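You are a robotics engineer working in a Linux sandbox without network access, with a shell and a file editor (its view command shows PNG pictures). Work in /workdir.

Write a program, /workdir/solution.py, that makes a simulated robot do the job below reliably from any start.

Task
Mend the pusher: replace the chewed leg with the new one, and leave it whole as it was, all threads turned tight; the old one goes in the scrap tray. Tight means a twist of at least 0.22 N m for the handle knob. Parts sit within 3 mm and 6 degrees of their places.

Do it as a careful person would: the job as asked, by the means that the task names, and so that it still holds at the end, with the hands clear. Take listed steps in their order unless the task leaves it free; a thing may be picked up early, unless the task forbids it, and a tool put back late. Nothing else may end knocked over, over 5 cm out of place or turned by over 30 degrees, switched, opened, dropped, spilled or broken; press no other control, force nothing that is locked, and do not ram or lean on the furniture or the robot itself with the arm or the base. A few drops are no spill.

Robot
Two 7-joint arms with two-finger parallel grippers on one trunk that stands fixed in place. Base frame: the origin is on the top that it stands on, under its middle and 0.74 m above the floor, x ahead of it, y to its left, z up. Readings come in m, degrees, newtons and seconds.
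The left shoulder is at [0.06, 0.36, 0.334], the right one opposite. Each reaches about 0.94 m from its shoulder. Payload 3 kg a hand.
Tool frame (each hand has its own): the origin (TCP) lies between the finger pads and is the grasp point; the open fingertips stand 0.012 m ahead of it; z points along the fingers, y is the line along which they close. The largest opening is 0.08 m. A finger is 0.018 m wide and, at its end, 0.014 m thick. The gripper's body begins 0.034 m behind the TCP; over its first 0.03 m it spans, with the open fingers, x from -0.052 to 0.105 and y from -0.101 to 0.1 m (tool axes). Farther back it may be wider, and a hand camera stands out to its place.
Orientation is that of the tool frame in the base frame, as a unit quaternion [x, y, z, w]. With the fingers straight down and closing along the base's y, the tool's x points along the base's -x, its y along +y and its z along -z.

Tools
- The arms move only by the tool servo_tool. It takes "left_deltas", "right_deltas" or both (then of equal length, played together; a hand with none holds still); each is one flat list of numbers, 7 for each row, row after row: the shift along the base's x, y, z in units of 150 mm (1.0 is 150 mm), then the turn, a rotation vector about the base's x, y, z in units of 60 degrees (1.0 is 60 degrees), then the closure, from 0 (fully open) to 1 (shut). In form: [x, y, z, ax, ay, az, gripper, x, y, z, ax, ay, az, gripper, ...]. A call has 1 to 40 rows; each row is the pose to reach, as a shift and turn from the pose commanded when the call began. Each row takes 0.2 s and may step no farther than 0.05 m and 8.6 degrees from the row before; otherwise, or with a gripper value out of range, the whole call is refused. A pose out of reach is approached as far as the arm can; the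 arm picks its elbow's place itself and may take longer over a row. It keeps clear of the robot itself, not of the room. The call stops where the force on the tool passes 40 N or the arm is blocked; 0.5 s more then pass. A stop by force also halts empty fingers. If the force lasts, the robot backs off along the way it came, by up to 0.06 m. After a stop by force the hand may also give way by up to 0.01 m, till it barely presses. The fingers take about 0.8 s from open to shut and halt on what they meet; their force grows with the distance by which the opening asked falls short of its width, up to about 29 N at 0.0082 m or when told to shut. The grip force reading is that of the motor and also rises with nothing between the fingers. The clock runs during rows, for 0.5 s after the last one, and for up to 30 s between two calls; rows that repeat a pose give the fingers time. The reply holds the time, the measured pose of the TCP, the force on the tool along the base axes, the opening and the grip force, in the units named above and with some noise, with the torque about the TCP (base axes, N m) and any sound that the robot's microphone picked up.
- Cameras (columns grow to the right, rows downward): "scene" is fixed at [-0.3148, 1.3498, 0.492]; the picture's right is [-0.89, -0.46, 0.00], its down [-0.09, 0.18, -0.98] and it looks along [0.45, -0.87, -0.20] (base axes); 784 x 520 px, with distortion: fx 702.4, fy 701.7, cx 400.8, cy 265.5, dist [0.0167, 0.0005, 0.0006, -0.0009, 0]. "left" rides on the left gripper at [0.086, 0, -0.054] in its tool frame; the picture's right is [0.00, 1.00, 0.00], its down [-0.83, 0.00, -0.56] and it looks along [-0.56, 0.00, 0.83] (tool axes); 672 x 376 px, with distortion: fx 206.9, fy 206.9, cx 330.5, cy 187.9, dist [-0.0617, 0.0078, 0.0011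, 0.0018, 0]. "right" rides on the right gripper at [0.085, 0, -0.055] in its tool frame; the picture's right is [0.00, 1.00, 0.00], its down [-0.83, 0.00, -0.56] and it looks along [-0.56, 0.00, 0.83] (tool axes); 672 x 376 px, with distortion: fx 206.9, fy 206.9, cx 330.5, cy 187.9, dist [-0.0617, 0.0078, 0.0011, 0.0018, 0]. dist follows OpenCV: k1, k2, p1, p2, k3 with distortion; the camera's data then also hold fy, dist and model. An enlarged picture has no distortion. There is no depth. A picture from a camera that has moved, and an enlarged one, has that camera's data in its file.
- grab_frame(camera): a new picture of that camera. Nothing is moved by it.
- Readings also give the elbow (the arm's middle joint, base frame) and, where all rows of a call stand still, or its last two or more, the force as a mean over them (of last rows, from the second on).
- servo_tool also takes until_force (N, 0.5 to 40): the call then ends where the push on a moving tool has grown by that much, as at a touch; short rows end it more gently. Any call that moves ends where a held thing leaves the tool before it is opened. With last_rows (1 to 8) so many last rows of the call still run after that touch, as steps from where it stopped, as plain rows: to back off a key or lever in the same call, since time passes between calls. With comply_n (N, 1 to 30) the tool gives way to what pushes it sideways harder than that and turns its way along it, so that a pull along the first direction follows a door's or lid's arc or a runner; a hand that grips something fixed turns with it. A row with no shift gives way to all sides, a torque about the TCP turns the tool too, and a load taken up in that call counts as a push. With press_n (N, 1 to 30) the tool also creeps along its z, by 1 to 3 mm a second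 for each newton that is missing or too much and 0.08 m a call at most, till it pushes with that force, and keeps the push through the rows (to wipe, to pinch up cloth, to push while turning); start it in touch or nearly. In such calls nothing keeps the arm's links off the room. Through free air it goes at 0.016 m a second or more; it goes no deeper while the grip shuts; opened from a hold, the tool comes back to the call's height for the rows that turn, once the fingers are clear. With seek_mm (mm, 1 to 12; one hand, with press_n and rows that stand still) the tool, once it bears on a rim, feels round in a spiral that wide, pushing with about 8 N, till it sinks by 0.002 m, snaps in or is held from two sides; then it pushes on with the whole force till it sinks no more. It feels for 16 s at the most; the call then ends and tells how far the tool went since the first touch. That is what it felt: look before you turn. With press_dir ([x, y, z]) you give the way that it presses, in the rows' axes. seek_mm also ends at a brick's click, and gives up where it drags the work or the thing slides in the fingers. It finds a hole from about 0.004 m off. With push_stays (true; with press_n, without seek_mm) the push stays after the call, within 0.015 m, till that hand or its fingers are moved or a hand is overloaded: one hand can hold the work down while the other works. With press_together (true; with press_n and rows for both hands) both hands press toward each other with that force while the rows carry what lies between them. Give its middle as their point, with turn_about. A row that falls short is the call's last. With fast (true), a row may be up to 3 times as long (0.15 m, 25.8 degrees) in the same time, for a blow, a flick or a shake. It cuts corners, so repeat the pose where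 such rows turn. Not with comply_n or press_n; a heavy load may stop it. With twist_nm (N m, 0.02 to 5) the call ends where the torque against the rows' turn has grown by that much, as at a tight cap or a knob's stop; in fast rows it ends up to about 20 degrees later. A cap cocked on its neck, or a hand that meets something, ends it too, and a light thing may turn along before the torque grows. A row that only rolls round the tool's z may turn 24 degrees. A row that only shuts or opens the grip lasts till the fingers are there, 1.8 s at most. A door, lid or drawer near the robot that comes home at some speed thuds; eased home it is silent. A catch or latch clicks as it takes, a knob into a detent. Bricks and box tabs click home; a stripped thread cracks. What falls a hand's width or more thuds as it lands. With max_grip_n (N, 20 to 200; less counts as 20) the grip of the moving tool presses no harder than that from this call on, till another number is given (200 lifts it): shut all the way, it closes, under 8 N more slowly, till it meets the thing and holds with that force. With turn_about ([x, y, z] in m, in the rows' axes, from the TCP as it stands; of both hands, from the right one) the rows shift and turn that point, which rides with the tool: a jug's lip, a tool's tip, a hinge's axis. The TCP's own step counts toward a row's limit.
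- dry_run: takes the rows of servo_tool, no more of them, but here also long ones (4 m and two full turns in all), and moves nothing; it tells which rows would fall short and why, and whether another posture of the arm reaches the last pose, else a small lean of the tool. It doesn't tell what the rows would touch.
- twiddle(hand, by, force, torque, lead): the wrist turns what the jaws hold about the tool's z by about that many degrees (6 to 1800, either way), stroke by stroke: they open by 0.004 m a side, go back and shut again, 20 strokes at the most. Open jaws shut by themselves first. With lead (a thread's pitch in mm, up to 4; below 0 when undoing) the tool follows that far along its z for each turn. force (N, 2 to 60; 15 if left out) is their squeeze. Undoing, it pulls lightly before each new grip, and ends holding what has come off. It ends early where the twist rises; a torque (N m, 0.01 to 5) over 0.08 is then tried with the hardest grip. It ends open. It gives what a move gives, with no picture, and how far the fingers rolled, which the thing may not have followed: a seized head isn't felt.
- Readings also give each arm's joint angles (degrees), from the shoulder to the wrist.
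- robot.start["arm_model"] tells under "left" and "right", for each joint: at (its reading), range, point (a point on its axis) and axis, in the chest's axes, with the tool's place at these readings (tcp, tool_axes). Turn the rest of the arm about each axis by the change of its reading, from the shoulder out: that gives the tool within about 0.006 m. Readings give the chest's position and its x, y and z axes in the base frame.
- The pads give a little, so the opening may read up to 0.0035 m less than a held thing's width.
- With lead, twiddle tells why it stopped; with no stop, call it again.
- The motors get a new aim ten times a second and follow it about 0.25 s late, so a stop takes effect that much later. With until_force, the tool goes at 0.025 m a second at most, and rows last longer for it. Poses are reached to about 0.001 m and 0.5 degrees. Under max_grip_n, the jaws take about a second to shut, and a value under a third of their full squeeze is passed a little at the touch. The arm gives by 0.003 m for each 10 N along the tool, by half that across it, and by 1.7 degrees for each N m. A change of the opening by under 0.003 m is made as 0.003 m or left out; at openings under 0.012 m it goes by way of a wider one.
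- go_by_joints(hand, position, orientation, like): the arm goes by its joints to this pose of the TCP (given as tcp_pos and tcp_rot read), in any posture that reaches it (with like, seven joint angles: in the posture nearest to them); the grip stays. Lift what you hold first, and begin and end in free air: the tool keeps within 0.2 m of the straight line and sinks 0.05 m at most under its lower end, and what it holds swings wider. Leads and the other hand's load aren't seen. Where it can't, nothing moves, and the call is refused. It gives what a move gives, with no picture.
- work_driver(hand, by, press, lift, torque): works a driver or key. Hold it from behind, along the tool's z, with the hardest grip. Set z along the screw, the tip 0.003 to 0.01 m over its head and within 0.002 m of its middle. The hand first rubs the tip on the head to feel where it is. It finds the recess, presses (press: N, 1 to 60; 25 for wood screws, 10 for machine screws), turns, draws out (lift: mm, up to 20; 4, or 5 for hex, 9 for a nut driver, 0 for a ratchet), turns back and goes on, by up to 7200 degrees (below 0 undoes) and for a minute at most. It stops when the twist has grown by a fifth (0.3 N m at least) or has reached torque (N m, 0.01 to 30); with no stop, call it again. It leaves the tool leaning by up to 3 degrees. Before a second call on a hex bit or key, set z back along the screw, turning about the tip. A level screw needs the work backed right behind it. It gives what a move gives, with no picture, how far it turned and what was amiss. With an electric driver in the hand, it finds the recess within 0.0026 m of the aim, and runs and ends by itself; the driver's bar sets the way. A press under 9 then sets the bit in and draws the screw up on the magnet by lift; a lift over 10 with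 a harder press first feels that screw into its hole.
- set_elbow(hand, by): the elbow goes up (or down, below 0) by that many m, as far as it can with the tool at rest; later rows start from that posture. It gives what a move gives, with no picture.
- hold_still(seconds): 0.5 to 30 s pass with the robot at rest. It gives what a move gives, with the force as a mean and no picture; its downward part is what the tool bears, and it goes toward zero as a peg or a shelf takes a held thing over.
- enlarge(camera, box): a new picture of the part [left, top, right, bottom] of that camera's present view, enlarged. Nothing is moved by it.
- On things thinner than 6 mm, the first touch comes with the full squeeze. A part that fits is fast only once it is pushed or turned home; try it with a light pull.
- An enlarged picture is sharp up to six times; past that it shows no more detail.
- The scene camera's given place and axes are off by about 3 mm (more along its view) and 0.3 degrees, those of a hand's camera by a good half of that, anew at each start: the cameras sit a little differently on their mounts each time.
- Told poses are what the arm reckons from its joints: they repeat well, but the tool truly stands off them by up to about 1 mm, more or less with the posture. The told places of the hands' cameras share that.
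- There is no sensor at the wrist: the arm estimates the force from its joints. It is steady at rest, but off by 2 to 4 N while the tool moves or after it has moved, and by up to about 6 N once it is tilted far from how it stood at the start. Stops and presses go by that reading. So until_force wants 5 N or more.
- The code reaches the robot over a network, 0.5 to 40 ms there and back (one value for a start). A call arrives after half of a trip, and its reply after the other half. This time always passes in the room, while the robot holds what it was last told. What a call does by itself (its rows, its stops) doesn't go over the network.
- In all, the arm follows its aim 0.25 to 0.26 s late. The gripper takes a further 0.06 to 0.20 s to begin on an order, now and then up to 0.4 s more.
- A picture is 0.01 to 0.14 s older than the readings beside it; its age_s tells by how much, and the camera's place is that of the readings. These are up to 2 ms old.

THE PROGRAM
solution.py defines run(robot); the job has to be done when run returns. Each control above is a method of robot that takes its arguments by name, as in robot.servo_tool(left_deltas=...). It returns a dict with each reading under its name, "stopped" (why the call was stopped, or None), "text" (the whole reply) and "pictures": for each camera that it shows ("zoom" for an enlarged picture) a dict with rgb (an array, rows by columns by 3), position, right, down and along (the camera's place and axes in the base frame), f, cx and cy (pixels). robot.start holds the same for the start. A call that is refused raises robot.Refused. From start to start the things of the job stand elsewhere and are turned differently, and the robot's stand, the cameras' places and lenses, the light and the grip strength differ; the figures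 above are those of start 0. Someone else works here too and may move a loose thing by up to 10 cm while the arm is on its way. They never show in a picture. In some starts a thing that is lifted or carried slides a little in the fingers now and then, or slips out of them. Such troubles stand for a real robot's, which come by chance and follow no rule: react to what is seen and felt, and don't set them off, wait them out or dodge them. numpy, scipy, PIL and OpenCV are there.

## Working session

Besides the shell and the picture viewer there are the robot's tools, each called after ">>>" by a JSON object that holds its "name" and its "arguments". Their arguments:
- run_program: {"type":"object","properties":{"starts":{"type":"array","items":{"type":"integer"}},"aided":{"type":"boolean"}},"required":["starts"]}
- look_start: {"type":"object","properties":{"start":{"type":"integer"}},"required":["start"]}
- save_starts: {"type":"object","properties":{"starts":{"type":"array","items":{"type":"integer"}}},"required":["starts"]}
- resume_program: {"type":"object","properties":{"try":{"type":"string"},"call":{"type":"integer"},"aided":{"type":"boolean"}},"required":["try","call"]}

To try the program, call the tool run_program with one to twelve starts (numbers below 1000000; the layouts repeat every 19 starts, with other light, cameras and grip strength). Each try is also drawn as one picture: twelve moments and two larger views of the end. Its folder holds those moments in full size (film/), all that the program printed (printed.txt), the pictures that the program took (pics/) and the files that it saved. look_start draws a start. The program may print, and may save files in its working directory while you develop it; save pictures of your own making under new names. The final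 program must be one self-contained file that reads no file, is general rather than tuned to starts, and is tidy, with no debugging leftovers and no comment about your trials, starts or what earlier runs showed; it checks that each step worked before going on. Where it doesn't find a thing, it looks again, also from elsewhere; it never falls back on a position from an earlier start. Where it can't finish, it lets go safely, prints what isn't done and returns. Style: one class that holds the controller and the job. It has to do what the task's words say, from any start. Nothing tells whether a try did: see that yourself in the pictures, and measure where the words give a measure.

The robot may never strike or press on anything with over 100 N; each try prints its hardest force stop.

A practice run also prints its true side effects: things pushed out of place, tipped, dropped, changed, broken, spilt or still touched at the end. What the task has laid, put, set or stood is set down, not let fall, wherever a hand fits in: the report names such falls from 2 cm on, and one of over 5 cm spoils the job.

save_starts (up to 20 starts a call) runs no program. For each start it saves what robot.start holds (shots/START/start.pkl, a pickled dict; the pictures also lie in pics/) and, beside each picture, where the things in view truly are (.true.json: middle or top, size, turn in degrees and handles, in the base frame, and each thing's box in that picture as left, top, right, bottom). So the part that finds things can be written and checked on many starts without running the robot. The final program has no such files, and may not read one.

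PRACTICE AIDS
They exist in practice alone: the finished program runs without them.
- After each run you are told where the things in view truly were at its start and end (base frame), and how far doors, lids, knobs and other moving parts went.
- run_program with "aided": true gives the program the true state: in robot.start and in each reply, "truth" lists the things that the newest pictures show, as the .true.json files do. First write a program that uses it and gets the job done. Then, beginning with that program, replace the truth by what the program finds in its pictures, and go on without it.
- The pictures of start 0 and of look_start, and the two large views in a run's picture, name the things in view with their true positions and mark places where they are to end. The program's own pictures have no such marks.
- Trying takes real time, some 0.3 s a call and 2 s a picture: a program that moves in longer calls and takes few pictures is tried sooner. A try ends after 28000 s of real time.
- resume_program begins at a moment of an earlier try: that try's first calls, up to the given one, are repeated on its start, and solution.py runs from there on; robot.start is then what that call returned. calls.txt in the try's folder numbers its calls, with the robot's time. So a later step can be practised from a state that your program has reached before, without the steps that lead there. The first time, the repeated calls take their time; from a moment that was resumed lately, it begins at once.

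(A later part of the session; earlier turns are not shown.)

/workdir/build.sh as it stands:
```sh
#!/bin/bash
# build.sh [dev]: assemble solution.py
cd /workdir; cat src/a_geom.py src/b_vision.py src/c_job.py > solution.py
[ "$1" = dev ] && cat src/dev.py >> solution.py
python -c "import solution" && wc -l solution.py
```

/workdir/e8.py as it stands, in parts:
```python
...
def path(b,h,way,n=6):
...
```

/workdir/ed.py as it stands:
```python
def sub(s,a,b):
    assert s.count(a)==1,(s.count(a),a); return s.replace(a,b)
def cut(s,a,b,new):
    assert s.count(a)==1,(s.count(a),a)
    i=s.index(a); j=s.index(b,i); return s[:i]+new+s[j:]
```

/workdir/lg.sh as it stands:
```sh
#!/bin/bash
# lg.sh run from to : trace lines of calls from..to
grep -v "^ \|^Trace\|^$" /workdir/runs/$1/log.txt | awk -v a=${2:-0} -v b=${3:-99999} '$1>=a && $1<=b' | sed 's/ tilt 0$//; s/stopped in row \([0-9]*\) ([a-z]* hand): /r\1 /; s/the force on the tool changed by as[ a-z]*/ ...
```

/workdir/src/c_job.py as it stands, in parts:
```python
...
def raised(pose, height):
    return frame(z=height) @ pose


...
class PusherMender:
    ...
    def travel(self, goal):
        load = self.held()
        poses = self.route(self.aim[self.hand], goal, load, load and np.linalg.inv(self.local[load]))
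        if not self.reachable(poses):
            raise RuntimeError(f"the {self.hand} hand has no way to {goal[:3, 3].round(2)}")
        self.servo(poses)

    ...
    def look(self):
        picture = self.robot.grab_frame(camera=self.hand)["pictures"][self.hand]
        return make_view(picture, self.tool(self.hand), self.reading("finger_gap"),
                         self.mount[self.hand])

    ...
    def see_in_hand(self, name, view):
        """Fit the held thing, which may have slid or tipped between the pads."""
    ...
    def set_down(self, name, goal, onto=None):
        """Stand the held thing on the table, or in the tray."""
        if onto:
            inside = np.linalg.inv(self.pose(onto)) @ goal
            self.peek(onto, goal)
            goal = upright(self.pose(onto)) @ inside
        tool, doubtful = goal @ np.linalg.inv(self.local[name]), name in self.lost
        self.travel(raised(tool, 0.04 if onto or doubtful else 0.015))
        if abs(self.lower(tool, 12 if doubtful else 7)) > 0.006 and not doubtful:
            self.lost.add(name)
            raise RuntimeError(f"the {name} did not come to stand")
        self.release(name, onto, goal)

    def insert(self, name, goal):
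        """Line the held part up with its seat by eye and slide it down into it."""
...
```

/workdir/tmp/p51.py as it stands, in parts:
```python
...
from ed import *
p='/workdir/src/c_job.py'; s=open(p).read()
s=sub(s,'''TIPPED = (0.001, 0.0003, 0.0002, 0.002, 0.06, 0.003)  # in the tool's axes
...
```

>>> {"name": "run_program", "arguments": {"starts": [0,1,2,3,4,15,16,17,18,108], "aided": true}}

```text
start 0: the program ran to its end; ended at 943 s after 646 calls; force stops 0; side effects: none; picture: runs/052_start0/film.png
truly, at the start (base frame, m): pusher sole middle [0.34, 0.081, 0.039], turned -37.0 degrees; leg middle [0.125, -0.07, 0.022], turned 67.0 degrees; leg middle [0.35, 0.095, 0.022], turned 143.0 degrees; riser middle [0.34, 0.081, 0.041], turned -37.0 degrees; pusher handle middle [0.34, 0.081, 0.092], turned -37.0 degrees; handle knob middle [0.262, 0.139, 0.076], turned -37.0 degrees; handle knob middle [0.419, 0.021, 0.076], turned -37.0 degrees; chewed leg middle [0.329, 0.067, 0.022], turned -37.0 degrees; scrap top [0.455, -0.17, 0.004], turned -90.0 degrees; pusher leaflet middle [0.621, 0.083, 0.133], turned -92.0 degrees; clamp knob middle [0.45, 0.402, 0.013], turned -70.0 degrees; feather middle [0.358, 0.418, 0.008], turned -90.0 degrees; clamp knob middle [0.45, 0.477, 0.013], turned -90.0 degrees; feather middle [0.359, 0.466, 0.008], turned -93.0 degrees; feather middle [0.275, 0.417, 0.008], turned -88.0 degrees; scrap tray middle [0.455, -0.17, 0.015], turned -90.0 degrees
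truly, at the end (base frame, m): pusher sole middle [0.342, 0.077, 0.039], turned -30.0 degrees; leg middle [0.333, 0.062, 0.022], turned -30.0 degrees; leg middle [0.351, 0.093, 0.022], turned 150.0 degrees; riser middle [0.342, 0.078, 0.041], turned -30.0 degrees; pusher handle middle [0.342, 0.078, 0.092], turned -30.0 degrees; handle knob middle [0.257, 0.126, 0.076], turned -147.0 degrees; handle knob middle [0.428, 0.029, 0.076], turned 36.0 degrees; chewed leg middle [0.456, -0.171, 0.026], turned -90.0 degrees; scrap top [0.455, -0.17, 0.004], turned -90.0 degrees; feather middle [0.276, 0.607, 0.008], turned -93.0 degrees; feather middle [0.358, 0.605, 0.008], turned -88.0 degrees
The pusher is mended.

start 1: the program ran to its end; ended at 979 s after 697 calls; force stops 0; side effects: none; picture: runs/052_start1/film.png
truly, at the start (base frame, m): pusher sole middle [0.229, 0.21, 0.039], turned -91.0 degrees; leg middle [0.013, -0.114, 0.022], turned 10.0 degrees; leg middle [0.246, 0.21, 0.022], turned 89.0 degrees; riser middle [0.229, 0.21, 0.041], turned -91.0 degrees; pusher handle middle [0.229, 0.21, 0.092], turned -91.0 degrees; handle knob middle [0.231, 0.307, 0.076], turned -91.0 degrees; handle knob middle [0.226, 0.111, 0.076], turned -91.0 degrees; chewed leg middle [0.211, 0.21, 0.022], turned -91.0 degrees; scrap top [0.312, -0.176, 0.004], turned -98.0 degrees; pusher leaflet middle [0.51, 0.03, 0.133], turned -90.0 degrees; clamp knob middle [0.35, 0.527, 0.013], turned -90.0 degrees; clamp knob middle [0.35, 0.452, 0.013], turned -70.0 degrees; spacer middle [0.345, 0.595, 0.014], turned -90.0 degrees; spacer middle [0.345, 0.655, 0.014], turned -90.0 degrees; scrap tray middle [0.312, -0.176, 0.015], turned -98.0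 degrees; feather middle [0.259, 0.516, 0.008], turned -93.0 degrees
truly, at the end (base frame, m): pusher sole middle [0.229, 0.209, 0.039], turned -91.0 degrees; leg middle [0.211, 0.209, 0.022], turned -91.0 degrees; leg middle [0.246, 0.209, 0.022], turned 89.0 degrees; riser middle [0.23, 0.208, 0.041], turned -91.0 degrees; pusher handle middle [0.229, 0.208, 0.092], turned -91.0 degrees; handle knob middle [0.23, 0.308, 0.076], turned 159.0 degrees; handle knob middle [0.227, 0.112, 0.076], turned 127.0 degrees; chewed leg middle [0.314, -0.175, 0.026], turned 82.0 degrees; scrap top [0.312, -0.176, 0.004], turned -98.0 degrees; feather board leaflet middle [0.543, 0.82, 0.133], turned -90.0 degrees; spacer middle [0.345, 0.655, 0.014], turned -90.0 degrees; feather middle [0.258, 0.655, 0.008], turned -88.0 degrees; feather middle [0.259, 0.609, 0.008], turned -92.0 degrees; spacer middle [0.345, 0.595, 0.014], turned -90.0 degrees
The pusher is mended.

start 2: the program ran to its end; ended at 918 s after 642 calls; force stops 0; side effects: none; picture: runs/052_start2/film.png
truly, at the start (base frame, m): pusher sole middle [0.226, 0.037, 0.039], turned -34.0 degrees; leg middle [0.219, -0.221, 0.022], turned -13.0 degrees; leg middle [0.236, 0.052, 0.022], turned 146.0 degrees; pusher handle middle [0.226, 0.037, 0.092], turned -34.0 degrees; handle knob middle [0.146, 0.092, 0.076], turned -34.0 degrees; handle knob middle [0.308, -0.018, 0.076], turned -34.0 degrees; chewed leg middle [0.216, 0.023, 0.022], turned -34.0 degrees; scrap top [0.405, -0.17, 0.004], turned -90.0 degrees; pusher leaflet middle [0.571, 0.06, 0.133], turned -89.0 degrees; scrap tray middle [0.405, -0.17, 0.015], turned -90.0 degrees; clamp knob middle [0.4, 0.402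, 0.013], turned -70.0 degrees; clamp knob middle [0.4, 0.477, 0.013], turned -90.0 degrees; feather middle [0.308, 0.418, 0.008], turned -90.0 degrees; feather middle [0.309, 0.466, 0.008], turned -93.0 degrees; spacer middle [0.395, 0.545, 0.014], turned -90.0 degrees; feather middle [0.225, 0.417, 0.008], turned -88.0 degrees
truly, at the end (base frame, m): pusher sole middle [0.23, 0.048, 0.039], turned -28.0 degrees; leg middle [0.222, 0.032, 0.022], turned -28.0 degrees; leg middle [0.239, 0.064, 0.022], turned 152.0 degrees; riser middle [0.23, 0.048, 0.041], turned -28.0 degrees; pusher handle middle [0.23, 0.048, 0.092], turned -28.0 degrees; handle knob middle [0.143, 0.094, 0.076], turned -143.0 degrees; handle knob middle [0.316, 0.001, 0.076], turned -169.0 degrees; chewed leg middle [0.407, -0.169, 0.026], turned -90.0 degrees; scrap top [0.405, -0.17, 0.004], turned -90.0 degrees; feather middle [0.308, 0.605, 0.008], turned -88.0 degrees; feather middle [0.226, 0.607, 0.008], turned -93.0 degrees; feather board leaflet middle [0.594, 0.77, 0.133], turned -90.0 degrees; spacer middle [0.395, 0.605, 0.014], turned -90.0 degrees
The pusher is mended.

start 3: the program ran to its end; ended at 950 s after 653 calls; force stops 0; side effects: none; picture: runs/052_start3/film.png
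truly, at the start (base frame, m): pusher sole middle [0.172, -0.029, 0.039], turned -106.0 degrees; leg middle [0.358, -0.131, 0.022], turned -83.0 degrees; leg middle [0.189, -0.034, 0.022], turned 74.0 degrees; riser middle [0.172, -0.029, 0.041], turned -106.0 degrees; pusher handle middle [0.172, -0.029, 0.092], turned -106.0 degrees; handle knob middle [0.199, 0.064, 0.076], turned -106.0 degrees; handle knob middle [0.144, -0.124, 0.076], turned -106.0 degrees; chewed leg middle [0.155, -0.024, 0.022], turned -106.0 degrees; scrap top [0.406, 0.144, 0.004], turned 54.0 degrees; pusher leaflet middle [0.634, 0.05, 0.133], turned -90.0 degrees; clamp knob middle [0.45, 0.402, 0.013], turned -70.0 degrees; scrap tray middle [0.406, 0.144, 0.015], turned 54.0 degrees; clamp knob middle [0.45, 0.477, 0.013], turned -90.0 degrees; feather middle [0.358, 0.418, 0.008], turned -90.0 degrees; feather middle [0.359, 0.466, 0.008], turned -93.0 degrees
truly, at the end (base frame, m): pusher sole middle [0.182, -0.038, 0.039], turned -100.0 degrees; leg middle [0.165, -0.035, 0.022], turned -100.0 degrees; leg middle [0.2, -0.041, 0.022], turned 80.0 degrees; riser middle [0.182, -0.038, 0.041], turned -100.0 degrees; pusher handle middle [0.183, -0.038, 0.092], turned -100.0 degrees; handle knob middle [0.199, 0.059, 0.076], turned 171.0 degrees; handle knob middle [0.166, -0.135, 0.076], turned -37.0 degrees; chewed leg middle [0.408, 0.144, 0.026], turned 54.0 degrees; scrap top [0.406, 0.144, 0.004], turned 54.0 degrees; feather middle [0.276, 0.607, 0.008], turned -93.0 degrees; feather middle [0.358, 0.605, 0.008], turned -88.0 degrees
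The pusher is mended.

start 4: the program ran to its end; ended at 1096 s after 765 calls; force stops 0; side effects: none; picture: runs/052_start4/film.png
truly, at the start (base frame, m): pusher sole middle [0.25, 0.141, 0.039], turned -39.0 degrees; leg middle [0.264, -0.063, 0.022], turned -166.0 degrees; riser middle [0.25, 0.141, 0.041], turned -39.0 degrees; pusher handle middle [0.25, 0.141, 0.092], turned -39.0 degrees; handle knob middle [0.174, 0.201, 0.076], turned -39.0 degrees; handle knob middle [0.327, 0.079, 0.076], turned -39.0 degrees; chewed leg middle [0.239, 0.127, 0.022], turned -39.0 degrees; scrap top [0.455, -0.17, 0.004], turned -90.0 degrees; pusher leaflet middle [0.617, 0.001, 0.133], turned -91.0 degrees; clamp knob middle [0.45, 0.402, 0.013], turned -70.0 degrees; clamp knob middle [0.45, 0.477, 0.013], turned -90.0 degrees; scrap tray middle [0.455, -0.17, 0.015], turned -90.0 degrees; feather middle [0.358, 0.418, 0.008], turned -90.0 degrees; spacer middle [0.445, 0.545, 0.014], turned -90.0 degrees; feather middle [0.359, 0.466, 0.008], turned -93.0 degrees; feather middle [0.358, 0.511, 0.008], turned -89.0 degrees
truly, at the end (base frame, m): pusher sole middle [0.25, 0.141, 0.039], turned -39.0 degrees; leg middle [0.24, 0.128, 0.022], turned -39.0 degrees; leg middle [0.262, 0.155, 0.022], turned 141.0 degrees; riser middle [0.251, 0.141, 0.041], turned -39.0 degrees; pusher handle middle [0.251, 0.141, 0.092], turned -39.0 degrees; handle knob middle [0.173, 0.202, 0.076], turned 177.0 degrees; handle knob middle [0.326, 0.08, 0.076], turned 176.0 degrees; chewed leg middle [0.448, -0.169, 0.026], turned -90.0 degrees; scrap top [0.455, -0.17, 0.004], turned -90.0 degrees; feather middle [0.276, 0.607, 0.008], turned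 -93.0 degrees; feather middle [0.358, 0.605, 0.008], turned -88.0 degrees
Trying to put the pusher back in its place: the sole did not come to stand
Trying to put the pusher back in its place: the sole did not come to stand
The pusher is mended.

start 15: the program ran to its end; ended at 926 s after 666 calls; force stops 0; side effects: none; picture: runs/052_start15/film.png
truly, at the start (base frame, m): pusher sole middle [0.216, 0.207, 0.039], turned -84.0 degrees; leg middle [0.386, 0.063, 0.022], turned 9.0 degrees; leg middle [0.233, 0.208, 0.022], turned 96.0 degrees; riser middle [0.216, 0.207, 0.041], turned -84.0 degrees; pusher handle middle [0.216, 0.207, 0.092], turned -84.0 degrees; handle knob middle [0.205, 0.303, 0.076], turned -84.0 degrees; handle knob middle [0.226, 0.108, 0.076], turned -84.0 degrees; chewed leg middle [0.198, 0.205, 0.022], turned -84.0 degrees; scrap top [0.435, -0.189, 0.004], turned -86.0 degrees; pusher leaflet middle [0.624, 0.043, 0.133], turned -89.0 degrees; feather middle [0.276, 0.465, 0.008], turned -91.0 degrees; feather middle [0.275, 0.417, 0.008], turned -88.0 degrees; feather middle [0.275, 0.51, 0.008], turned -87.0 degrees; feather middle [0.359, 0.466, 0.008], turned -93.0 degrees; feather middle [0.358, 0.418, 0.008], turned -90.0 degrees; feather middle [0.358, 0.511, 0.008], turned -89.0 degrees
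truly, at the end (base frame, m): pusher sole middle [0.216, 0.206, 0.039], turned -84.0 degrees; leg middle [0.199, 0.204, 0.022], turned -84.0 degrees; leg middle [0.234, 0.208, 0.022], turned 96.0 degrees; riser middle [0.217, 0.205, 0.041], turned -84.0 degrees; pusher handle middle [0.216, 0.206, 0.092], turned -84.0 degrees; handle knob middle [0.205, 0.304, 0.076], turned 161.0 degrees; handle knob middle [0.226, 0.109, 0.076], turned 135.0 degrees; chewed leg middle [0.436, -0.189, 0.026], turned -85.0 degrees; scrap top [0.435, -0.189, 0.004], turned -85.0 degrees; feather middle [0.276, 0.607, 0.008], turned -93.0 degrees; feather middle [0.358, 0.605, 0.008], turned -88.0 degrees
The pusher is mended.

start 16: the program ran to its end; ended at 975 s after 676 calls; force stops 0; side effects: none; picture: runs/052_start16/film.png
truly, at the start (base frame, m): pusher sole middle [0.361, 0.12, 0.039], turned -96.0 degrees; leg middle [0.288, -0.356, 0.022], turned 55.0 degrees; leg middle [0.378, 0.118, 0.022], turned 84.0 degrees; riser middle [0.361, 0.12, 0.041], turned -96.0 degrees; pusher handle middle [0.361, 0.12, 0.092], turned -96.0 degrees; handle knob middle [0.37, 0.216, 0.076], turned -96.0 degrees; handle knob middle [0.351, 0.021, 0.076], turned -96.0 degrees; chewed leg middle [0.343, 0.122, 0.022], turned -96.0 degrees; pusher leaflet middle [0.559, -0.104, 0.133], turned -89.0 degrees; clamp knob middle [0.45, 0.377, 0.013], turned -90.0 degrees; spacer middle [0.445, 0.445, 0.014], turned -90.0 degrees; clamp knob middle [0.45, 0.302, 0.013], turned -70.0 degrees; spacer middle [0.445, 0.505, 0.014], turned -90.0 degrees; feather middle [0.359, 0.366, 0.008], turned -93.0 degrees; feather middle [0.358, 0.411, 0.008], turned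 -89.0 degrees; feather middle [0.358, 0.318, 0.008], turned -90.0 degrees
truly, at the end (base frame, m): pusher sole middle [0.361, 0.123, 0.039], turned -86.0 degrees; leg middle [0.343, 0.122, 0.022], turned -86.0 degrees; leg middle [0.379, 0.124, 0.022], turned 94.0 degrees; riser middle [0.361, 0.123, 0.041], turned -86.0 degrees; pusher handle middle [0.361, 0.123, 0.092], turned -86.0 degrees; handle knob middle [0.355, 0.221, 0.076], turned 6.0 degrees; handle knob middle [0.367, 0.026, 0.076], turned 157.0 degrees; chewed leg middle [0.27, -0.143, 0.026], turned 180.0 degrees; scrap top [0.271, -0.144, 0.004], turned 0.0 degrees
Trying to fit the new leg: the new leg is not where it was
The pusher is mended.

start 17: the program ran to its end; ended at 956 s after 665 calls; force stops 0; side effects: none; picture: runs/052_start17/film.png
truly, at the start (base frame, m): pusher sole middle [0.238, 0.134, 0.039], turned -156.0 degrees; leg middle [0.33, -0.374, 0.022], turned -137.0 degrees; leg middle [0.245, 0.118, 0.022], turned 24.0 degrees; riser middle [0.238, 0.134, 0.041], turned -156.0 degrees; pusher handle middle [0.238, 0.134, 0.092], turned -156.0 degrees; handle knob middle [0.327, 0.173, 0.076], turned -156.0 degrees; handle knob middle [0.147, 0.095, 0.076], turned -156.0 degrees; chewed leg middle [0.231, 0.151, 0.022], turned -156.0 degrees; scrap top [0.321, -0.128, 0.004], turned -19.0 degrees; pusher leaflet middle [0.595, -0.046, 0.133], turned -87.0 degrees; spacer middle [0.445, 0.505, 0.014], turned -90.0 degrees; spacer middle [0.445, 0.445, 0.014], turned -90.0 degrees; clamp knob middle [0.45, 0.377, 0.013], turned -90.0 degrees; feather middle [0.359, 0.459, 0.008], turned -92.0 degrees; feather middle [0.358, 0.505,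 0.008], turned -88.0 degrees; feather middle [0.358, 0.411, 0.008], turned -89.0 degrees
truly, at the end (base frame, m): pusher sole middle [0.239, 0.137, 0.039], turned -150.0 degrees; leg middle [0.23, 0.152, 0.022], turned -150.0 degrees; leg middle [0.247, 0.121, 0.022], turned 30.0 degrees; riser middle [0.239, 0.137, 0.041], turned -150.0 degrees; pusher handle middle [0.239, 0.137, 0.092], turned -150.0 degrees; handle knob middle [0.324, 0.186, 0.076], turned 23.0 degrees; handle knob middle [0.154, 0.089, 0.076], turned 6.0 degrees; chewed leg middle [0.32, -0.126, 0.026], turned 160.0 degrees; scrap top [0.321, -0.128, 0.004], turned -19.0 degrees
The pusher is mended.

start 18: the program ran to its end; ended at 999 s after 714 calls; force stops 0; side effects: none; picture: runs/052_start18/film.png
truly, at the start (base frame, m): pusher sole middle [0.244, 0.13, 0.039], turned -55.0 degrees; leg middle [0.14, -0.144, 0.022], turned 78.0 degrees; leg middle [0.258, 0.141, 0.022], turned 125.0 degrees; riser middle [0.244, 0.13, 0.041], turned -55.0 degrees; pusher handle middle [0.244, 0.13, 0.092], turned -55.0 degrees; handle knob middle [0.187, 0.209, 0.076], turned -55.0 degrees; handle knob middle [0.301, 0.05, 0.076], turned -55.0 degrees; chewed leg middle [0.229, 0.12, 0.022], turned -55.0 degrees; scrap top [0.405, -0.12, 0.004], turned -90.0 degrees; pusher leaflet middle [0.584, 0.1, 0.133], turned -90.0 degrees; clamp knob middle [0.4, 0.452, 0.013], turned -70.0 degrees; clamp knob middle [0.4, 0.527, 0.013], turned -90.0 degrees; spacer middle [0.395, 0.595, 0.014], turned -90.0 degrees; feather middle [0.308, 0.468, 0.008], turned -90.0 degrees; feather middle [0.309, 0.516, 0.008], turned -93.0 degrees; feather middle [0.308, 0.561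, 0.008], turned -89.0 degrees
truly, at the end (base frame, m): pusher sole middle [0.243, 0.13, 0.039], turned -54.0 degrees; leg middle [0.229, 0.119, 0.022], turned -54.0 degrees; leg middle [0.258, 0.14, 0.022], turned 126.0 degrees; riser middle [0.244, 0.13, 0.041], turned -54.0 degrees; pusher handle middle [0.244, 0.13, 0.092], turned -54.0 degrees; handle knob middle [0.185, 0.209, 0.076], turned -173.0 degrees; handle knob middle [0.3, 0.05, 0.076], turned 161.0 degrees; chewed leg middle [0.407, -0.119, 0.026], turned -90.0 degrees; scrap top [0.405, -0.12, 0.004], turned -90.0 degrees; feather middle [0.308, 0.655, 0.008], turned -88.0 degrees; feather middle [0.226, 0.657, 0.008], turned -93.0 degrees; spacer middle [0.395, 0.655, 0.014], turned -90.0 degrees; feather middle [0.309, 0.609, 0.008], turned -92.0 degrees; feather middle [0.225, 0.609, 0.008], turned -90.0 degrees; feather board leaflet middle [0.593, 0.82, 0.133], turned -90.0 degrees; spacer middle [0.395, 0.595, 0.014], turned -90.0 degrees
Trying to take the riser off: the riser slipped out of the fingers
The pusher is mended.

start 108: the program ran to its end; ended at 898 s after 639 calls; force stops 0; side effects: none; picture: runs/052_start108/film.png
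truly, at the start (base frame, m): pusher sole middle [0.363, 0.052, 0.039], turned -132.0 degrees; leg middle [0.129, -0.098, 0.022], turned 168.0 degrees; leg middle [0.377, 0.04, 0.022], turned 48.0 degrees; riser middle [0.363, 0.052, 0.041], turned -132.0 degrees; pusher handle middle [0.363, 0.052, 0.092], turned -132.0 degrees; handle knob middle [0.429, 0.124, 0.076], turned -132.0 degrees; handle knob middle [0.297, -0.022, 0.076], turned -132.0 degrees; chewed leg middle [0.35, 0.063, 0.022], turned -132.0 degrees; scrap top [0.32, -0.352, 0.004], turned 94.0 degrees; pusher leaflet middle [0.58, 0.022, 0.133], turned -90.0 degrees; clamp knob middle [0.4, 0.352, 0.013], turned -70.0 degrees; scrap tray middle [0.32, -0.352, 0.015], turned 94.0 degrees; clamp knob middle [0.4, 0.427, 0.013], turned -90.0 degrees; feather middle [0.308, 0.368, 0.008], turned -90.0 degrees
truly, at the end (base frame, m): pusher sole middle [0.371, 0.043, 0.039], turned -128.0 degrees; leg middle [0.357, 0.054, 0.022], turned -129.0 degrees; leg middle [0.385, 0.032, 0.022], turned 52.0 degrees; riser middle [0.371, 0.042, 0.041], turned -128.0 degrees; pusher handle middle [0.371, 0.043, 0.092], turned -128.0 degrees; handle knob middle [0.432, 0.121, 0.076], turned 93.0 degrees; handle knob middle [0.31, -0.033, 0.076], turned 90.0 degrees; chewed leg middle [0.322, -0.354, 0.026], turned -86.0 degrees; scrap top [0.32, -0.352, 0.004], turned 94.0 degrees; feather board leaflet middle [0.594, 0.72, 0.133], turned -90.0 degrees
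The pusher is mended.
```

```bash
cd /workdir && for r in runs/052_*; do echo $r $(grep "tipping\|< find_studs" $r/log.txt | sed 's/.*tipping //; s/.*find_studs //' | tr '\n' ' '); done; n=$(grep "> put_back" runs/052_start4/log.txt | head -1 | cut -d' ' -f1); ./lg.sh 052_start4 $n 9999 | head -60
```

```text
runs/052_start0 1.4/-1.8/0.7 0.0/0.1/1.4 0.0/0.3/1.2 riser 1.0 -0.2/-0.1/0.2 0.0/-0.1/0.2 0.0/-0.1/0.5 handle 1.0
runs/052_start1 0.9/-1.1/0.2 -0.1/0.1/1.0 -0.1/0.2/1.2 riser 1.0 -0.1/0.3/0.5 0.0/0.4/0.7 0.0/0.2/0.2 handle 1.0
runs/052_start108 0.4/-0.1/1.0 0.0/-0.1/0.7 0.0/-0.1/1.0 riser 1.0 0.2/-0.1/1.0 0.0/-0.1/1.0 0.0/-0.1/0.7 handle 1.0
runs/052_start15 1.3/-1.2/0.0 0.0/-0.3/1.0 0.0/-0.2/1.0 riser 1.0 -0.2/0.1/0.7 0.0/0.0/0.5 0.0/-0.1/0.2 handle 1.0
runs/052_start16 1.3/-1.5/0.2 0.0/-0.2/1.2 -0.2/-0.0/1.2 riser 1.0 -0.4/0.4/0.7 0.0/0.3/0.5 0.0/0.4/0.7 handle 1.0
runs/052_start17 -0.8/0.9/0.0 0.1/-0.2/1.0 -0.0/-0.1/1.0 riser 1.0 0.2/-0.3/0.0 -0.0/0.1/0.5 0.1/0.0/0.5 handle 1.0
runs/052_start18 0.4/-0.3/0.5 0.1/-0.4/0.7 -0.1/0.3/1.2 riser 1.0 -0.2/0.4/0.2 0.0/-0.1/0.0 0.0/-0.3/0.2 handle 1.0
runs/052_start2 1.0/-1.1/0.0 0.0/-0.4/1.0 -0.1/0.2/1.4 riser 1.0 0.1/-0.3/0.5 0.0/-0.0/0.5 0.1/-0.0/0.7 handle 1.0
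runs/052_start3 -0.8/0.8/0.0 -0.1/0.3/0.5 0.2/-0.1/1.0 riser 1.0 -0.0/0.1/0.2 -0.0/0.1/0.2 0.1/-0.2/0.5 handle 1.0
runs/052_start4 0.8/-0.6/0.5 -0.1/0.0/1.0 -0.1/0.3/1.0 riser 1.0 -0.3/0.4/0.2 -0.1/0.1/0.2 -0.1/-0.0/0.2 handle 1.0
680 973s  > put_back  r
681 973s   < choose sole right cost 0.5 goal [0.25  0.143] -39
681 973s   > pick sole r
684 976s    fit sole/None n1 sup 0.94 d 0.1 0.3 -0.4 | 0.0 -0.0 -0.1 err 1.1 1.8 -0.6 0.3
687 980s    < close_in sole None gap 0.0219 29.2 z 0.12 q [  43   16   16  135   -9   30 -109]
689 981s    fit sole/right n1 sup 0.94 d -0.2 -0.6 3.3 | -0.2 -0.0 0.2 err 0.9 0.9 2.4 0.6
690 981s   < choose sole right cost 0.3 goal [0.25  0.143] -39
690 981s   > set_down sole r
693 984s     stop: r3 touch [0.2511 0.1432 0.1322] F [-0.2, 0.4, -0.2] Tz 0.21
693 986s    < lower  0.0156 gap 0.0216 29.0 z 0.1322 q [ 57  17  12 130  -7  34 -68]
693 986s   SETBACK the sole did not come to stand
693 986s  > recover  r
695 989s   > unload  r
696 989s    < choose sole right cost 0.3 goal [0.28 0.06] -38
696 989s    > set_down sole r
699 992s      stop: r9 touch [0.2794 0.0606 0.1326] F [0.0, 0.3, -4.2] Tz 0.1
699 994s     < lower  0.0158 gap 0.0216 29.3 z 0.1326 q [ 50   8  12 143  -4  29 -76]
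701 996s   > retrieve sole r
701 996s    > hunt sole r
710 1008s     fit sole/None n3 sup 0.66 d 15.3 2.0 0.1 | 0.2 0.0 0.2 err -0.3 2.3 -0.3 -0.3
710 1008s  > put_back  r
711 1008s   < choose sole right cost 0.4 goal [0.25  0.143] -39
711 1008s   > pick sole r
714 1016s    fit sole/None n1 sup 0.87 d -0.2 -0.5 0.3 | 0.0 -0.0 -0.0 err -0.6 1.8 0.0 -0.3
717 1021s    < close_in sole None gap 0.0219 28.9 z 0.1203 q [ 48  10  12 143  -5  27 -77]
719 1022s    fit sole/right n1 sup 0.94 d 0.0 -0.1 2.1 | -0.2 0.3 0.3 err -0.5 1.2 2.2 -0.2 tilt 1
720 1022s   < choose sole right cost 0.4 goal [0.25  0.143] -39
720 1022s   > set_down sole r
723 1026s     stop: r3 touch [0.2492 0.1427 0.1328] F [-0.8, -3.9, -0.1] Tz 0.11
723 1027s    < lower  0.015 gap 0.0216 28.7 z 0.1328 q [ 54  17  15 130  -8  34 -66]
723 1027s   SETBACK the sole did not come to stand
723 1027s  > recover  r
725 1028s   > unload  r
726 1028s    < choose sole right cost 0.3 goal [0.28 0.06] -38
726 1028s    > set_down sole r
729 1032s      stop: r9 touch [0.2794 0.0612 0.1325] F [-0.6, 1.4, -3.9] Tz 0.17
729 1034s     < lower  0.0139 gap 0.0216 29.3 z 0.1325 q [ 47   9  15 142  -5  29 -75]
731 1036s   > retrieve sole r
731 1036s    > hunt sole r
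742 1058s     fit tray/None n1 sup 0.75 d 3.8 -2.4 -1.4 | -0.0 0.0 -0.2 err 2.5 0.8 -1.4 -0.3
742 1058s     fit sole/None n3 sup 0.77 d 23.2 -2.0 -1.1 | 0.1 -0.2 -0.4 err 0.6 -0.7 -1.0 0.2
742 1058s  > put_back  l
745 1066s   < choose sole right cost 4.1 goal [0.25  0.143] -39
745 1066s   > pick sole r
748 1073s    fit sole/None n1 sup 0.92 d -0.1 2.6 0.7 | 0.1 -0.1 0.1 err 0.4 1.8 -0.3 0.3
751 1078s    < close_in sole None gap 0.0219 29.3 z 0.12 q [ 43  10  16 143  -6  27 -77]
753 1078s    fit sole/right n1 sup 0.92 d -0.3 -0.5 3.0 | -0.3 -0.3 0.4 err -0.2 1.6 2.4 0.5
754 1078s   < choose sole right cost 0.3 goal [0.25  0.143] -39
754 1078s   > set_down sole r
758 1083s     stop: r5 touch [0.2514 0.1419 0.1201] F [-0.3, 0.5, -5.3] Tz 0.2
758 1084s    < lower  0.0032 gap 0.0219 29.3 z 0.1201 q [ 53  19  16 130  -9  32 -66]
765 1096s  end cpu 98
```

```bash
cd /workdir && cat runs/0{3[0-9],4[0-4],5[12]}_*/printed.txt | grep "^Trying" | sed 's/\[.*//; s/stopped:.*/stopped/' | sort | uniq -c | sort -rn | head -50; ls -d runs/0{3[0-9],4[0-4],5[12]}_* | wc -l
```

```text
     34 Trying to put the old leg in the scrap tray: the old leg slipped out of the fingers
     33 Trying to fit the new leg: the new leg slipped out of the fingers
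     19 Trying to put the old leg in the scrap tray: the old leg is nowhere to be seen
     18 Trying to take the second knob off: the second knob slipped out of the fingers
     18 Trying to fit the new leg: no hand reaches the new leg
     14 Trying to take the riser off: the riser slipped out of the fingers
     14 Trying to put the old leg in the scrap tray: the fingers landed on the old leg
     14 Trying to fit the first knob: no hand reaches the first knob
     13 Trying to put the old leg in the scrap tray: the old leg can't be stood up
     12 Trying to take the first knob off: the first knob slipped out of the fingers
     12 Trying to fit the first knob: the first knob slipped out of the fingers
     11 Trying to fit the riser: the riser slipped out of the fingers
     11 Trying to fit the handle: the handle has shifted in the fingers
     10 Trying to take the handle off: the handle slipped out of the fingers
      9 Trying to fit the handle: the handle slipped out of the fingers
      8 Trying to take the hands clear: the left hand has no way to 
      7 Trying to fit the second knob: the second knob slipped out of the fingers
      7 Trying to fit the new leg: the new leg is not where it was
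      7 Trying to fit the new leg: the fingers landed on the new leg
      7 Trying to fit the handle: the handle can't be stood up
      7 Trying to fit the first knob: the first knob is nowhere to be seen
      6 Trying to take the second knob off: the sole is nowhere to be seen
      6 Trying to take the second knob off: the left hand has no way to 
      6 Trying to fit the riser: the right hand was stopped
      6 Trying to fit the new leg: the new leg is nowhere to be seen
      5 Trying to fit the new leg: the right hand was stopped
      5 Trying to fit the new leg: the right hand has no way to 
      5 Trying to fit the new leg: the fingers missed the new leg
      4 Trying to put the old leg in the scrap tray: the left hand was stopped
      4 Trying to fit the second knob: the second knob can't be stood up
      4 Trying to fit the riser: the riser has shifted in the fingers
      4 Trying to fit the new leg: there is no way to bring the new leg to its place
      3 Trying to take the first knob off: the right hand was stopped
      3 Trying to take the first knob off: the first knob can't be stood up
      3 Trying to put the old leg in the scrap tray: the right hand was stopped
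      3 Trying to fit the second knob: the second knob is out of sight
      3 Trying to fit the second knob: the fingers missed the second knob
      3 Trying to fit the riser: the fingers landed on the riser
      3 Trying to fit the first knob: the sole is out of sight
      2 Trying to take the second knob off: the second knob is not on the pusher
      2 Trying to take the riser off: the fingers landed on the riser
      2 Trying to put the pusher back in its place: the sole did not come to stand
      2 Trying to fit the riser: the riser is not where it was
      2 Trying to fit the new leg: the new leg can't be stood up
      2 Trying to fit the new leg: the left hand was stopped
      2 Trying to fit the handle: the handle did not come to stand
      2 Trying to fit the first knob: the first knob is out of sight
      2 Trying to fit the first knob: the fingers landed on the first knob
      1 Trying to take the second knob off: the sole is out of sight
      1 Trying to take the second knob off: the fingers landed on the second knob
113
```

```bash
cd /workdir && cat > tmp/p52.py <<'EOF'
import sys; sys.path.insert(0,'/workdir')
from ed import *
p='/workdir/src/c_job.py'; s=open(p).read()
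s=sub(s,'''        tool, doubtful = goal @ np.linalg.inv(self.local[name]), name in self.lost
        self.travel(raised(tool, 0.04 if onto or doubtful else 0.015))
''','''        doubtful = name in self.lost
        self.travel(raised(goal @ np.linalg.inv(self.local[name]), 0.04 if onto or doubtful else 0.015))
        if not (onto or doubtful):
            self.see_in_hand(name, self.look())
        tool = goal @ np.linalg.inv(self.local[name])
''')
open(p,'w').write(s)
EOF
python tmp/p52.py; ./build.sh dev
```

```text
1925 solution.py
```

View /workdir/runs/052_start16/film.png

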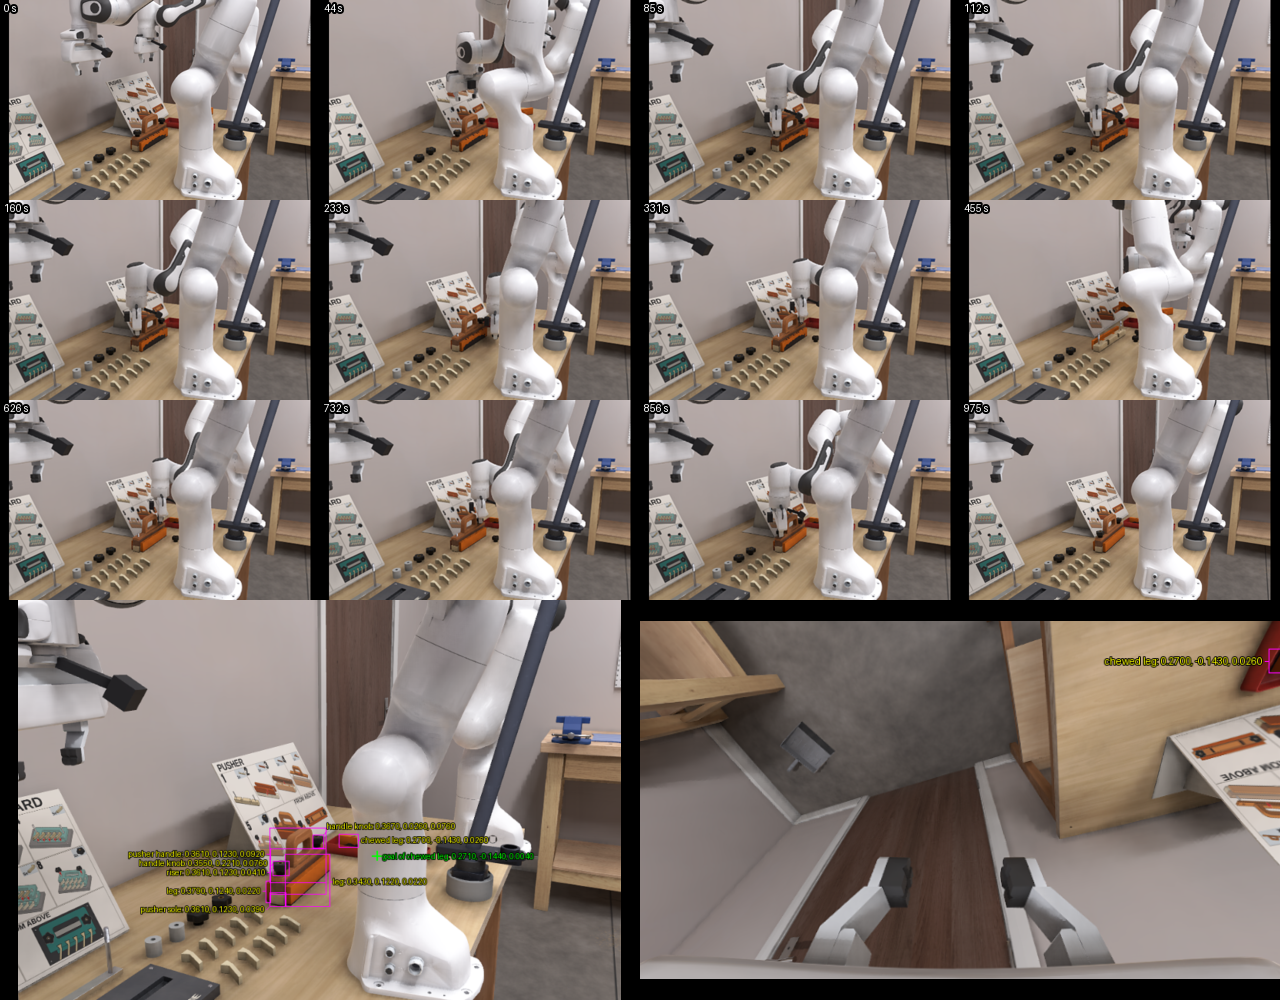

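```bash
cd /workdir && cat tmp/e13.py; ./build.sh dev && cat tmp/e13.py >> solution.py
```

```text
class Exp(Dev):
    P=0.45; plan=None; rng=None; done=()
    def take(s,name,local):
        super().take(name,local); s.plan=None
        if s.rng is None: s.rng=np.random.default_rng(int(abs(s.pose('sole')[0,3])*1e6))
        key=(name,s.task[:3])
        if key not in s.done and name!='sole':
            s.done+=(key,)
            if s.rng.random()<s.P: s.plan=[int(s.rng.choice([0,1,1,1,1,2])),s.rng.random()]
    def attempt(s,task,*a): s.task=task; return super().attempt(task,*a)
    def servo(s,poses,openings=None,**o):
        if s.plan and s.held() and not o and len(poses)>1:
            s.plan[0]-=1
            if s.plan[0]<0:
                name=s.held(); k=len(poses)-1 if len(poses)<8 and poses[-1][2,3]>poses[0][2,3] else int(s.plan[1]**1.5*len(poses)); s.plan=None
                P=poses[:k+1]; nx=[p for p in poses[k+1:k+3] if p[2,3]>P[-1][2,3]-0.001]; P=P+nx+[(P+nx)[-1]]*2
                w=s.width; s.width=0
                Dev.servo(s,P,[0]*k+[w+0.008]*(len(P)-k)); s.width=w
                s.log('DROP',name,'z %.0f'%((P[k]@s.local[name])[2,3]*1000))
                return Dev.servo(s,P[-1:],[0])
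        return Dev.servo(s,poses,openings,**o)
MENDER=Exp
1925 solution.py
```

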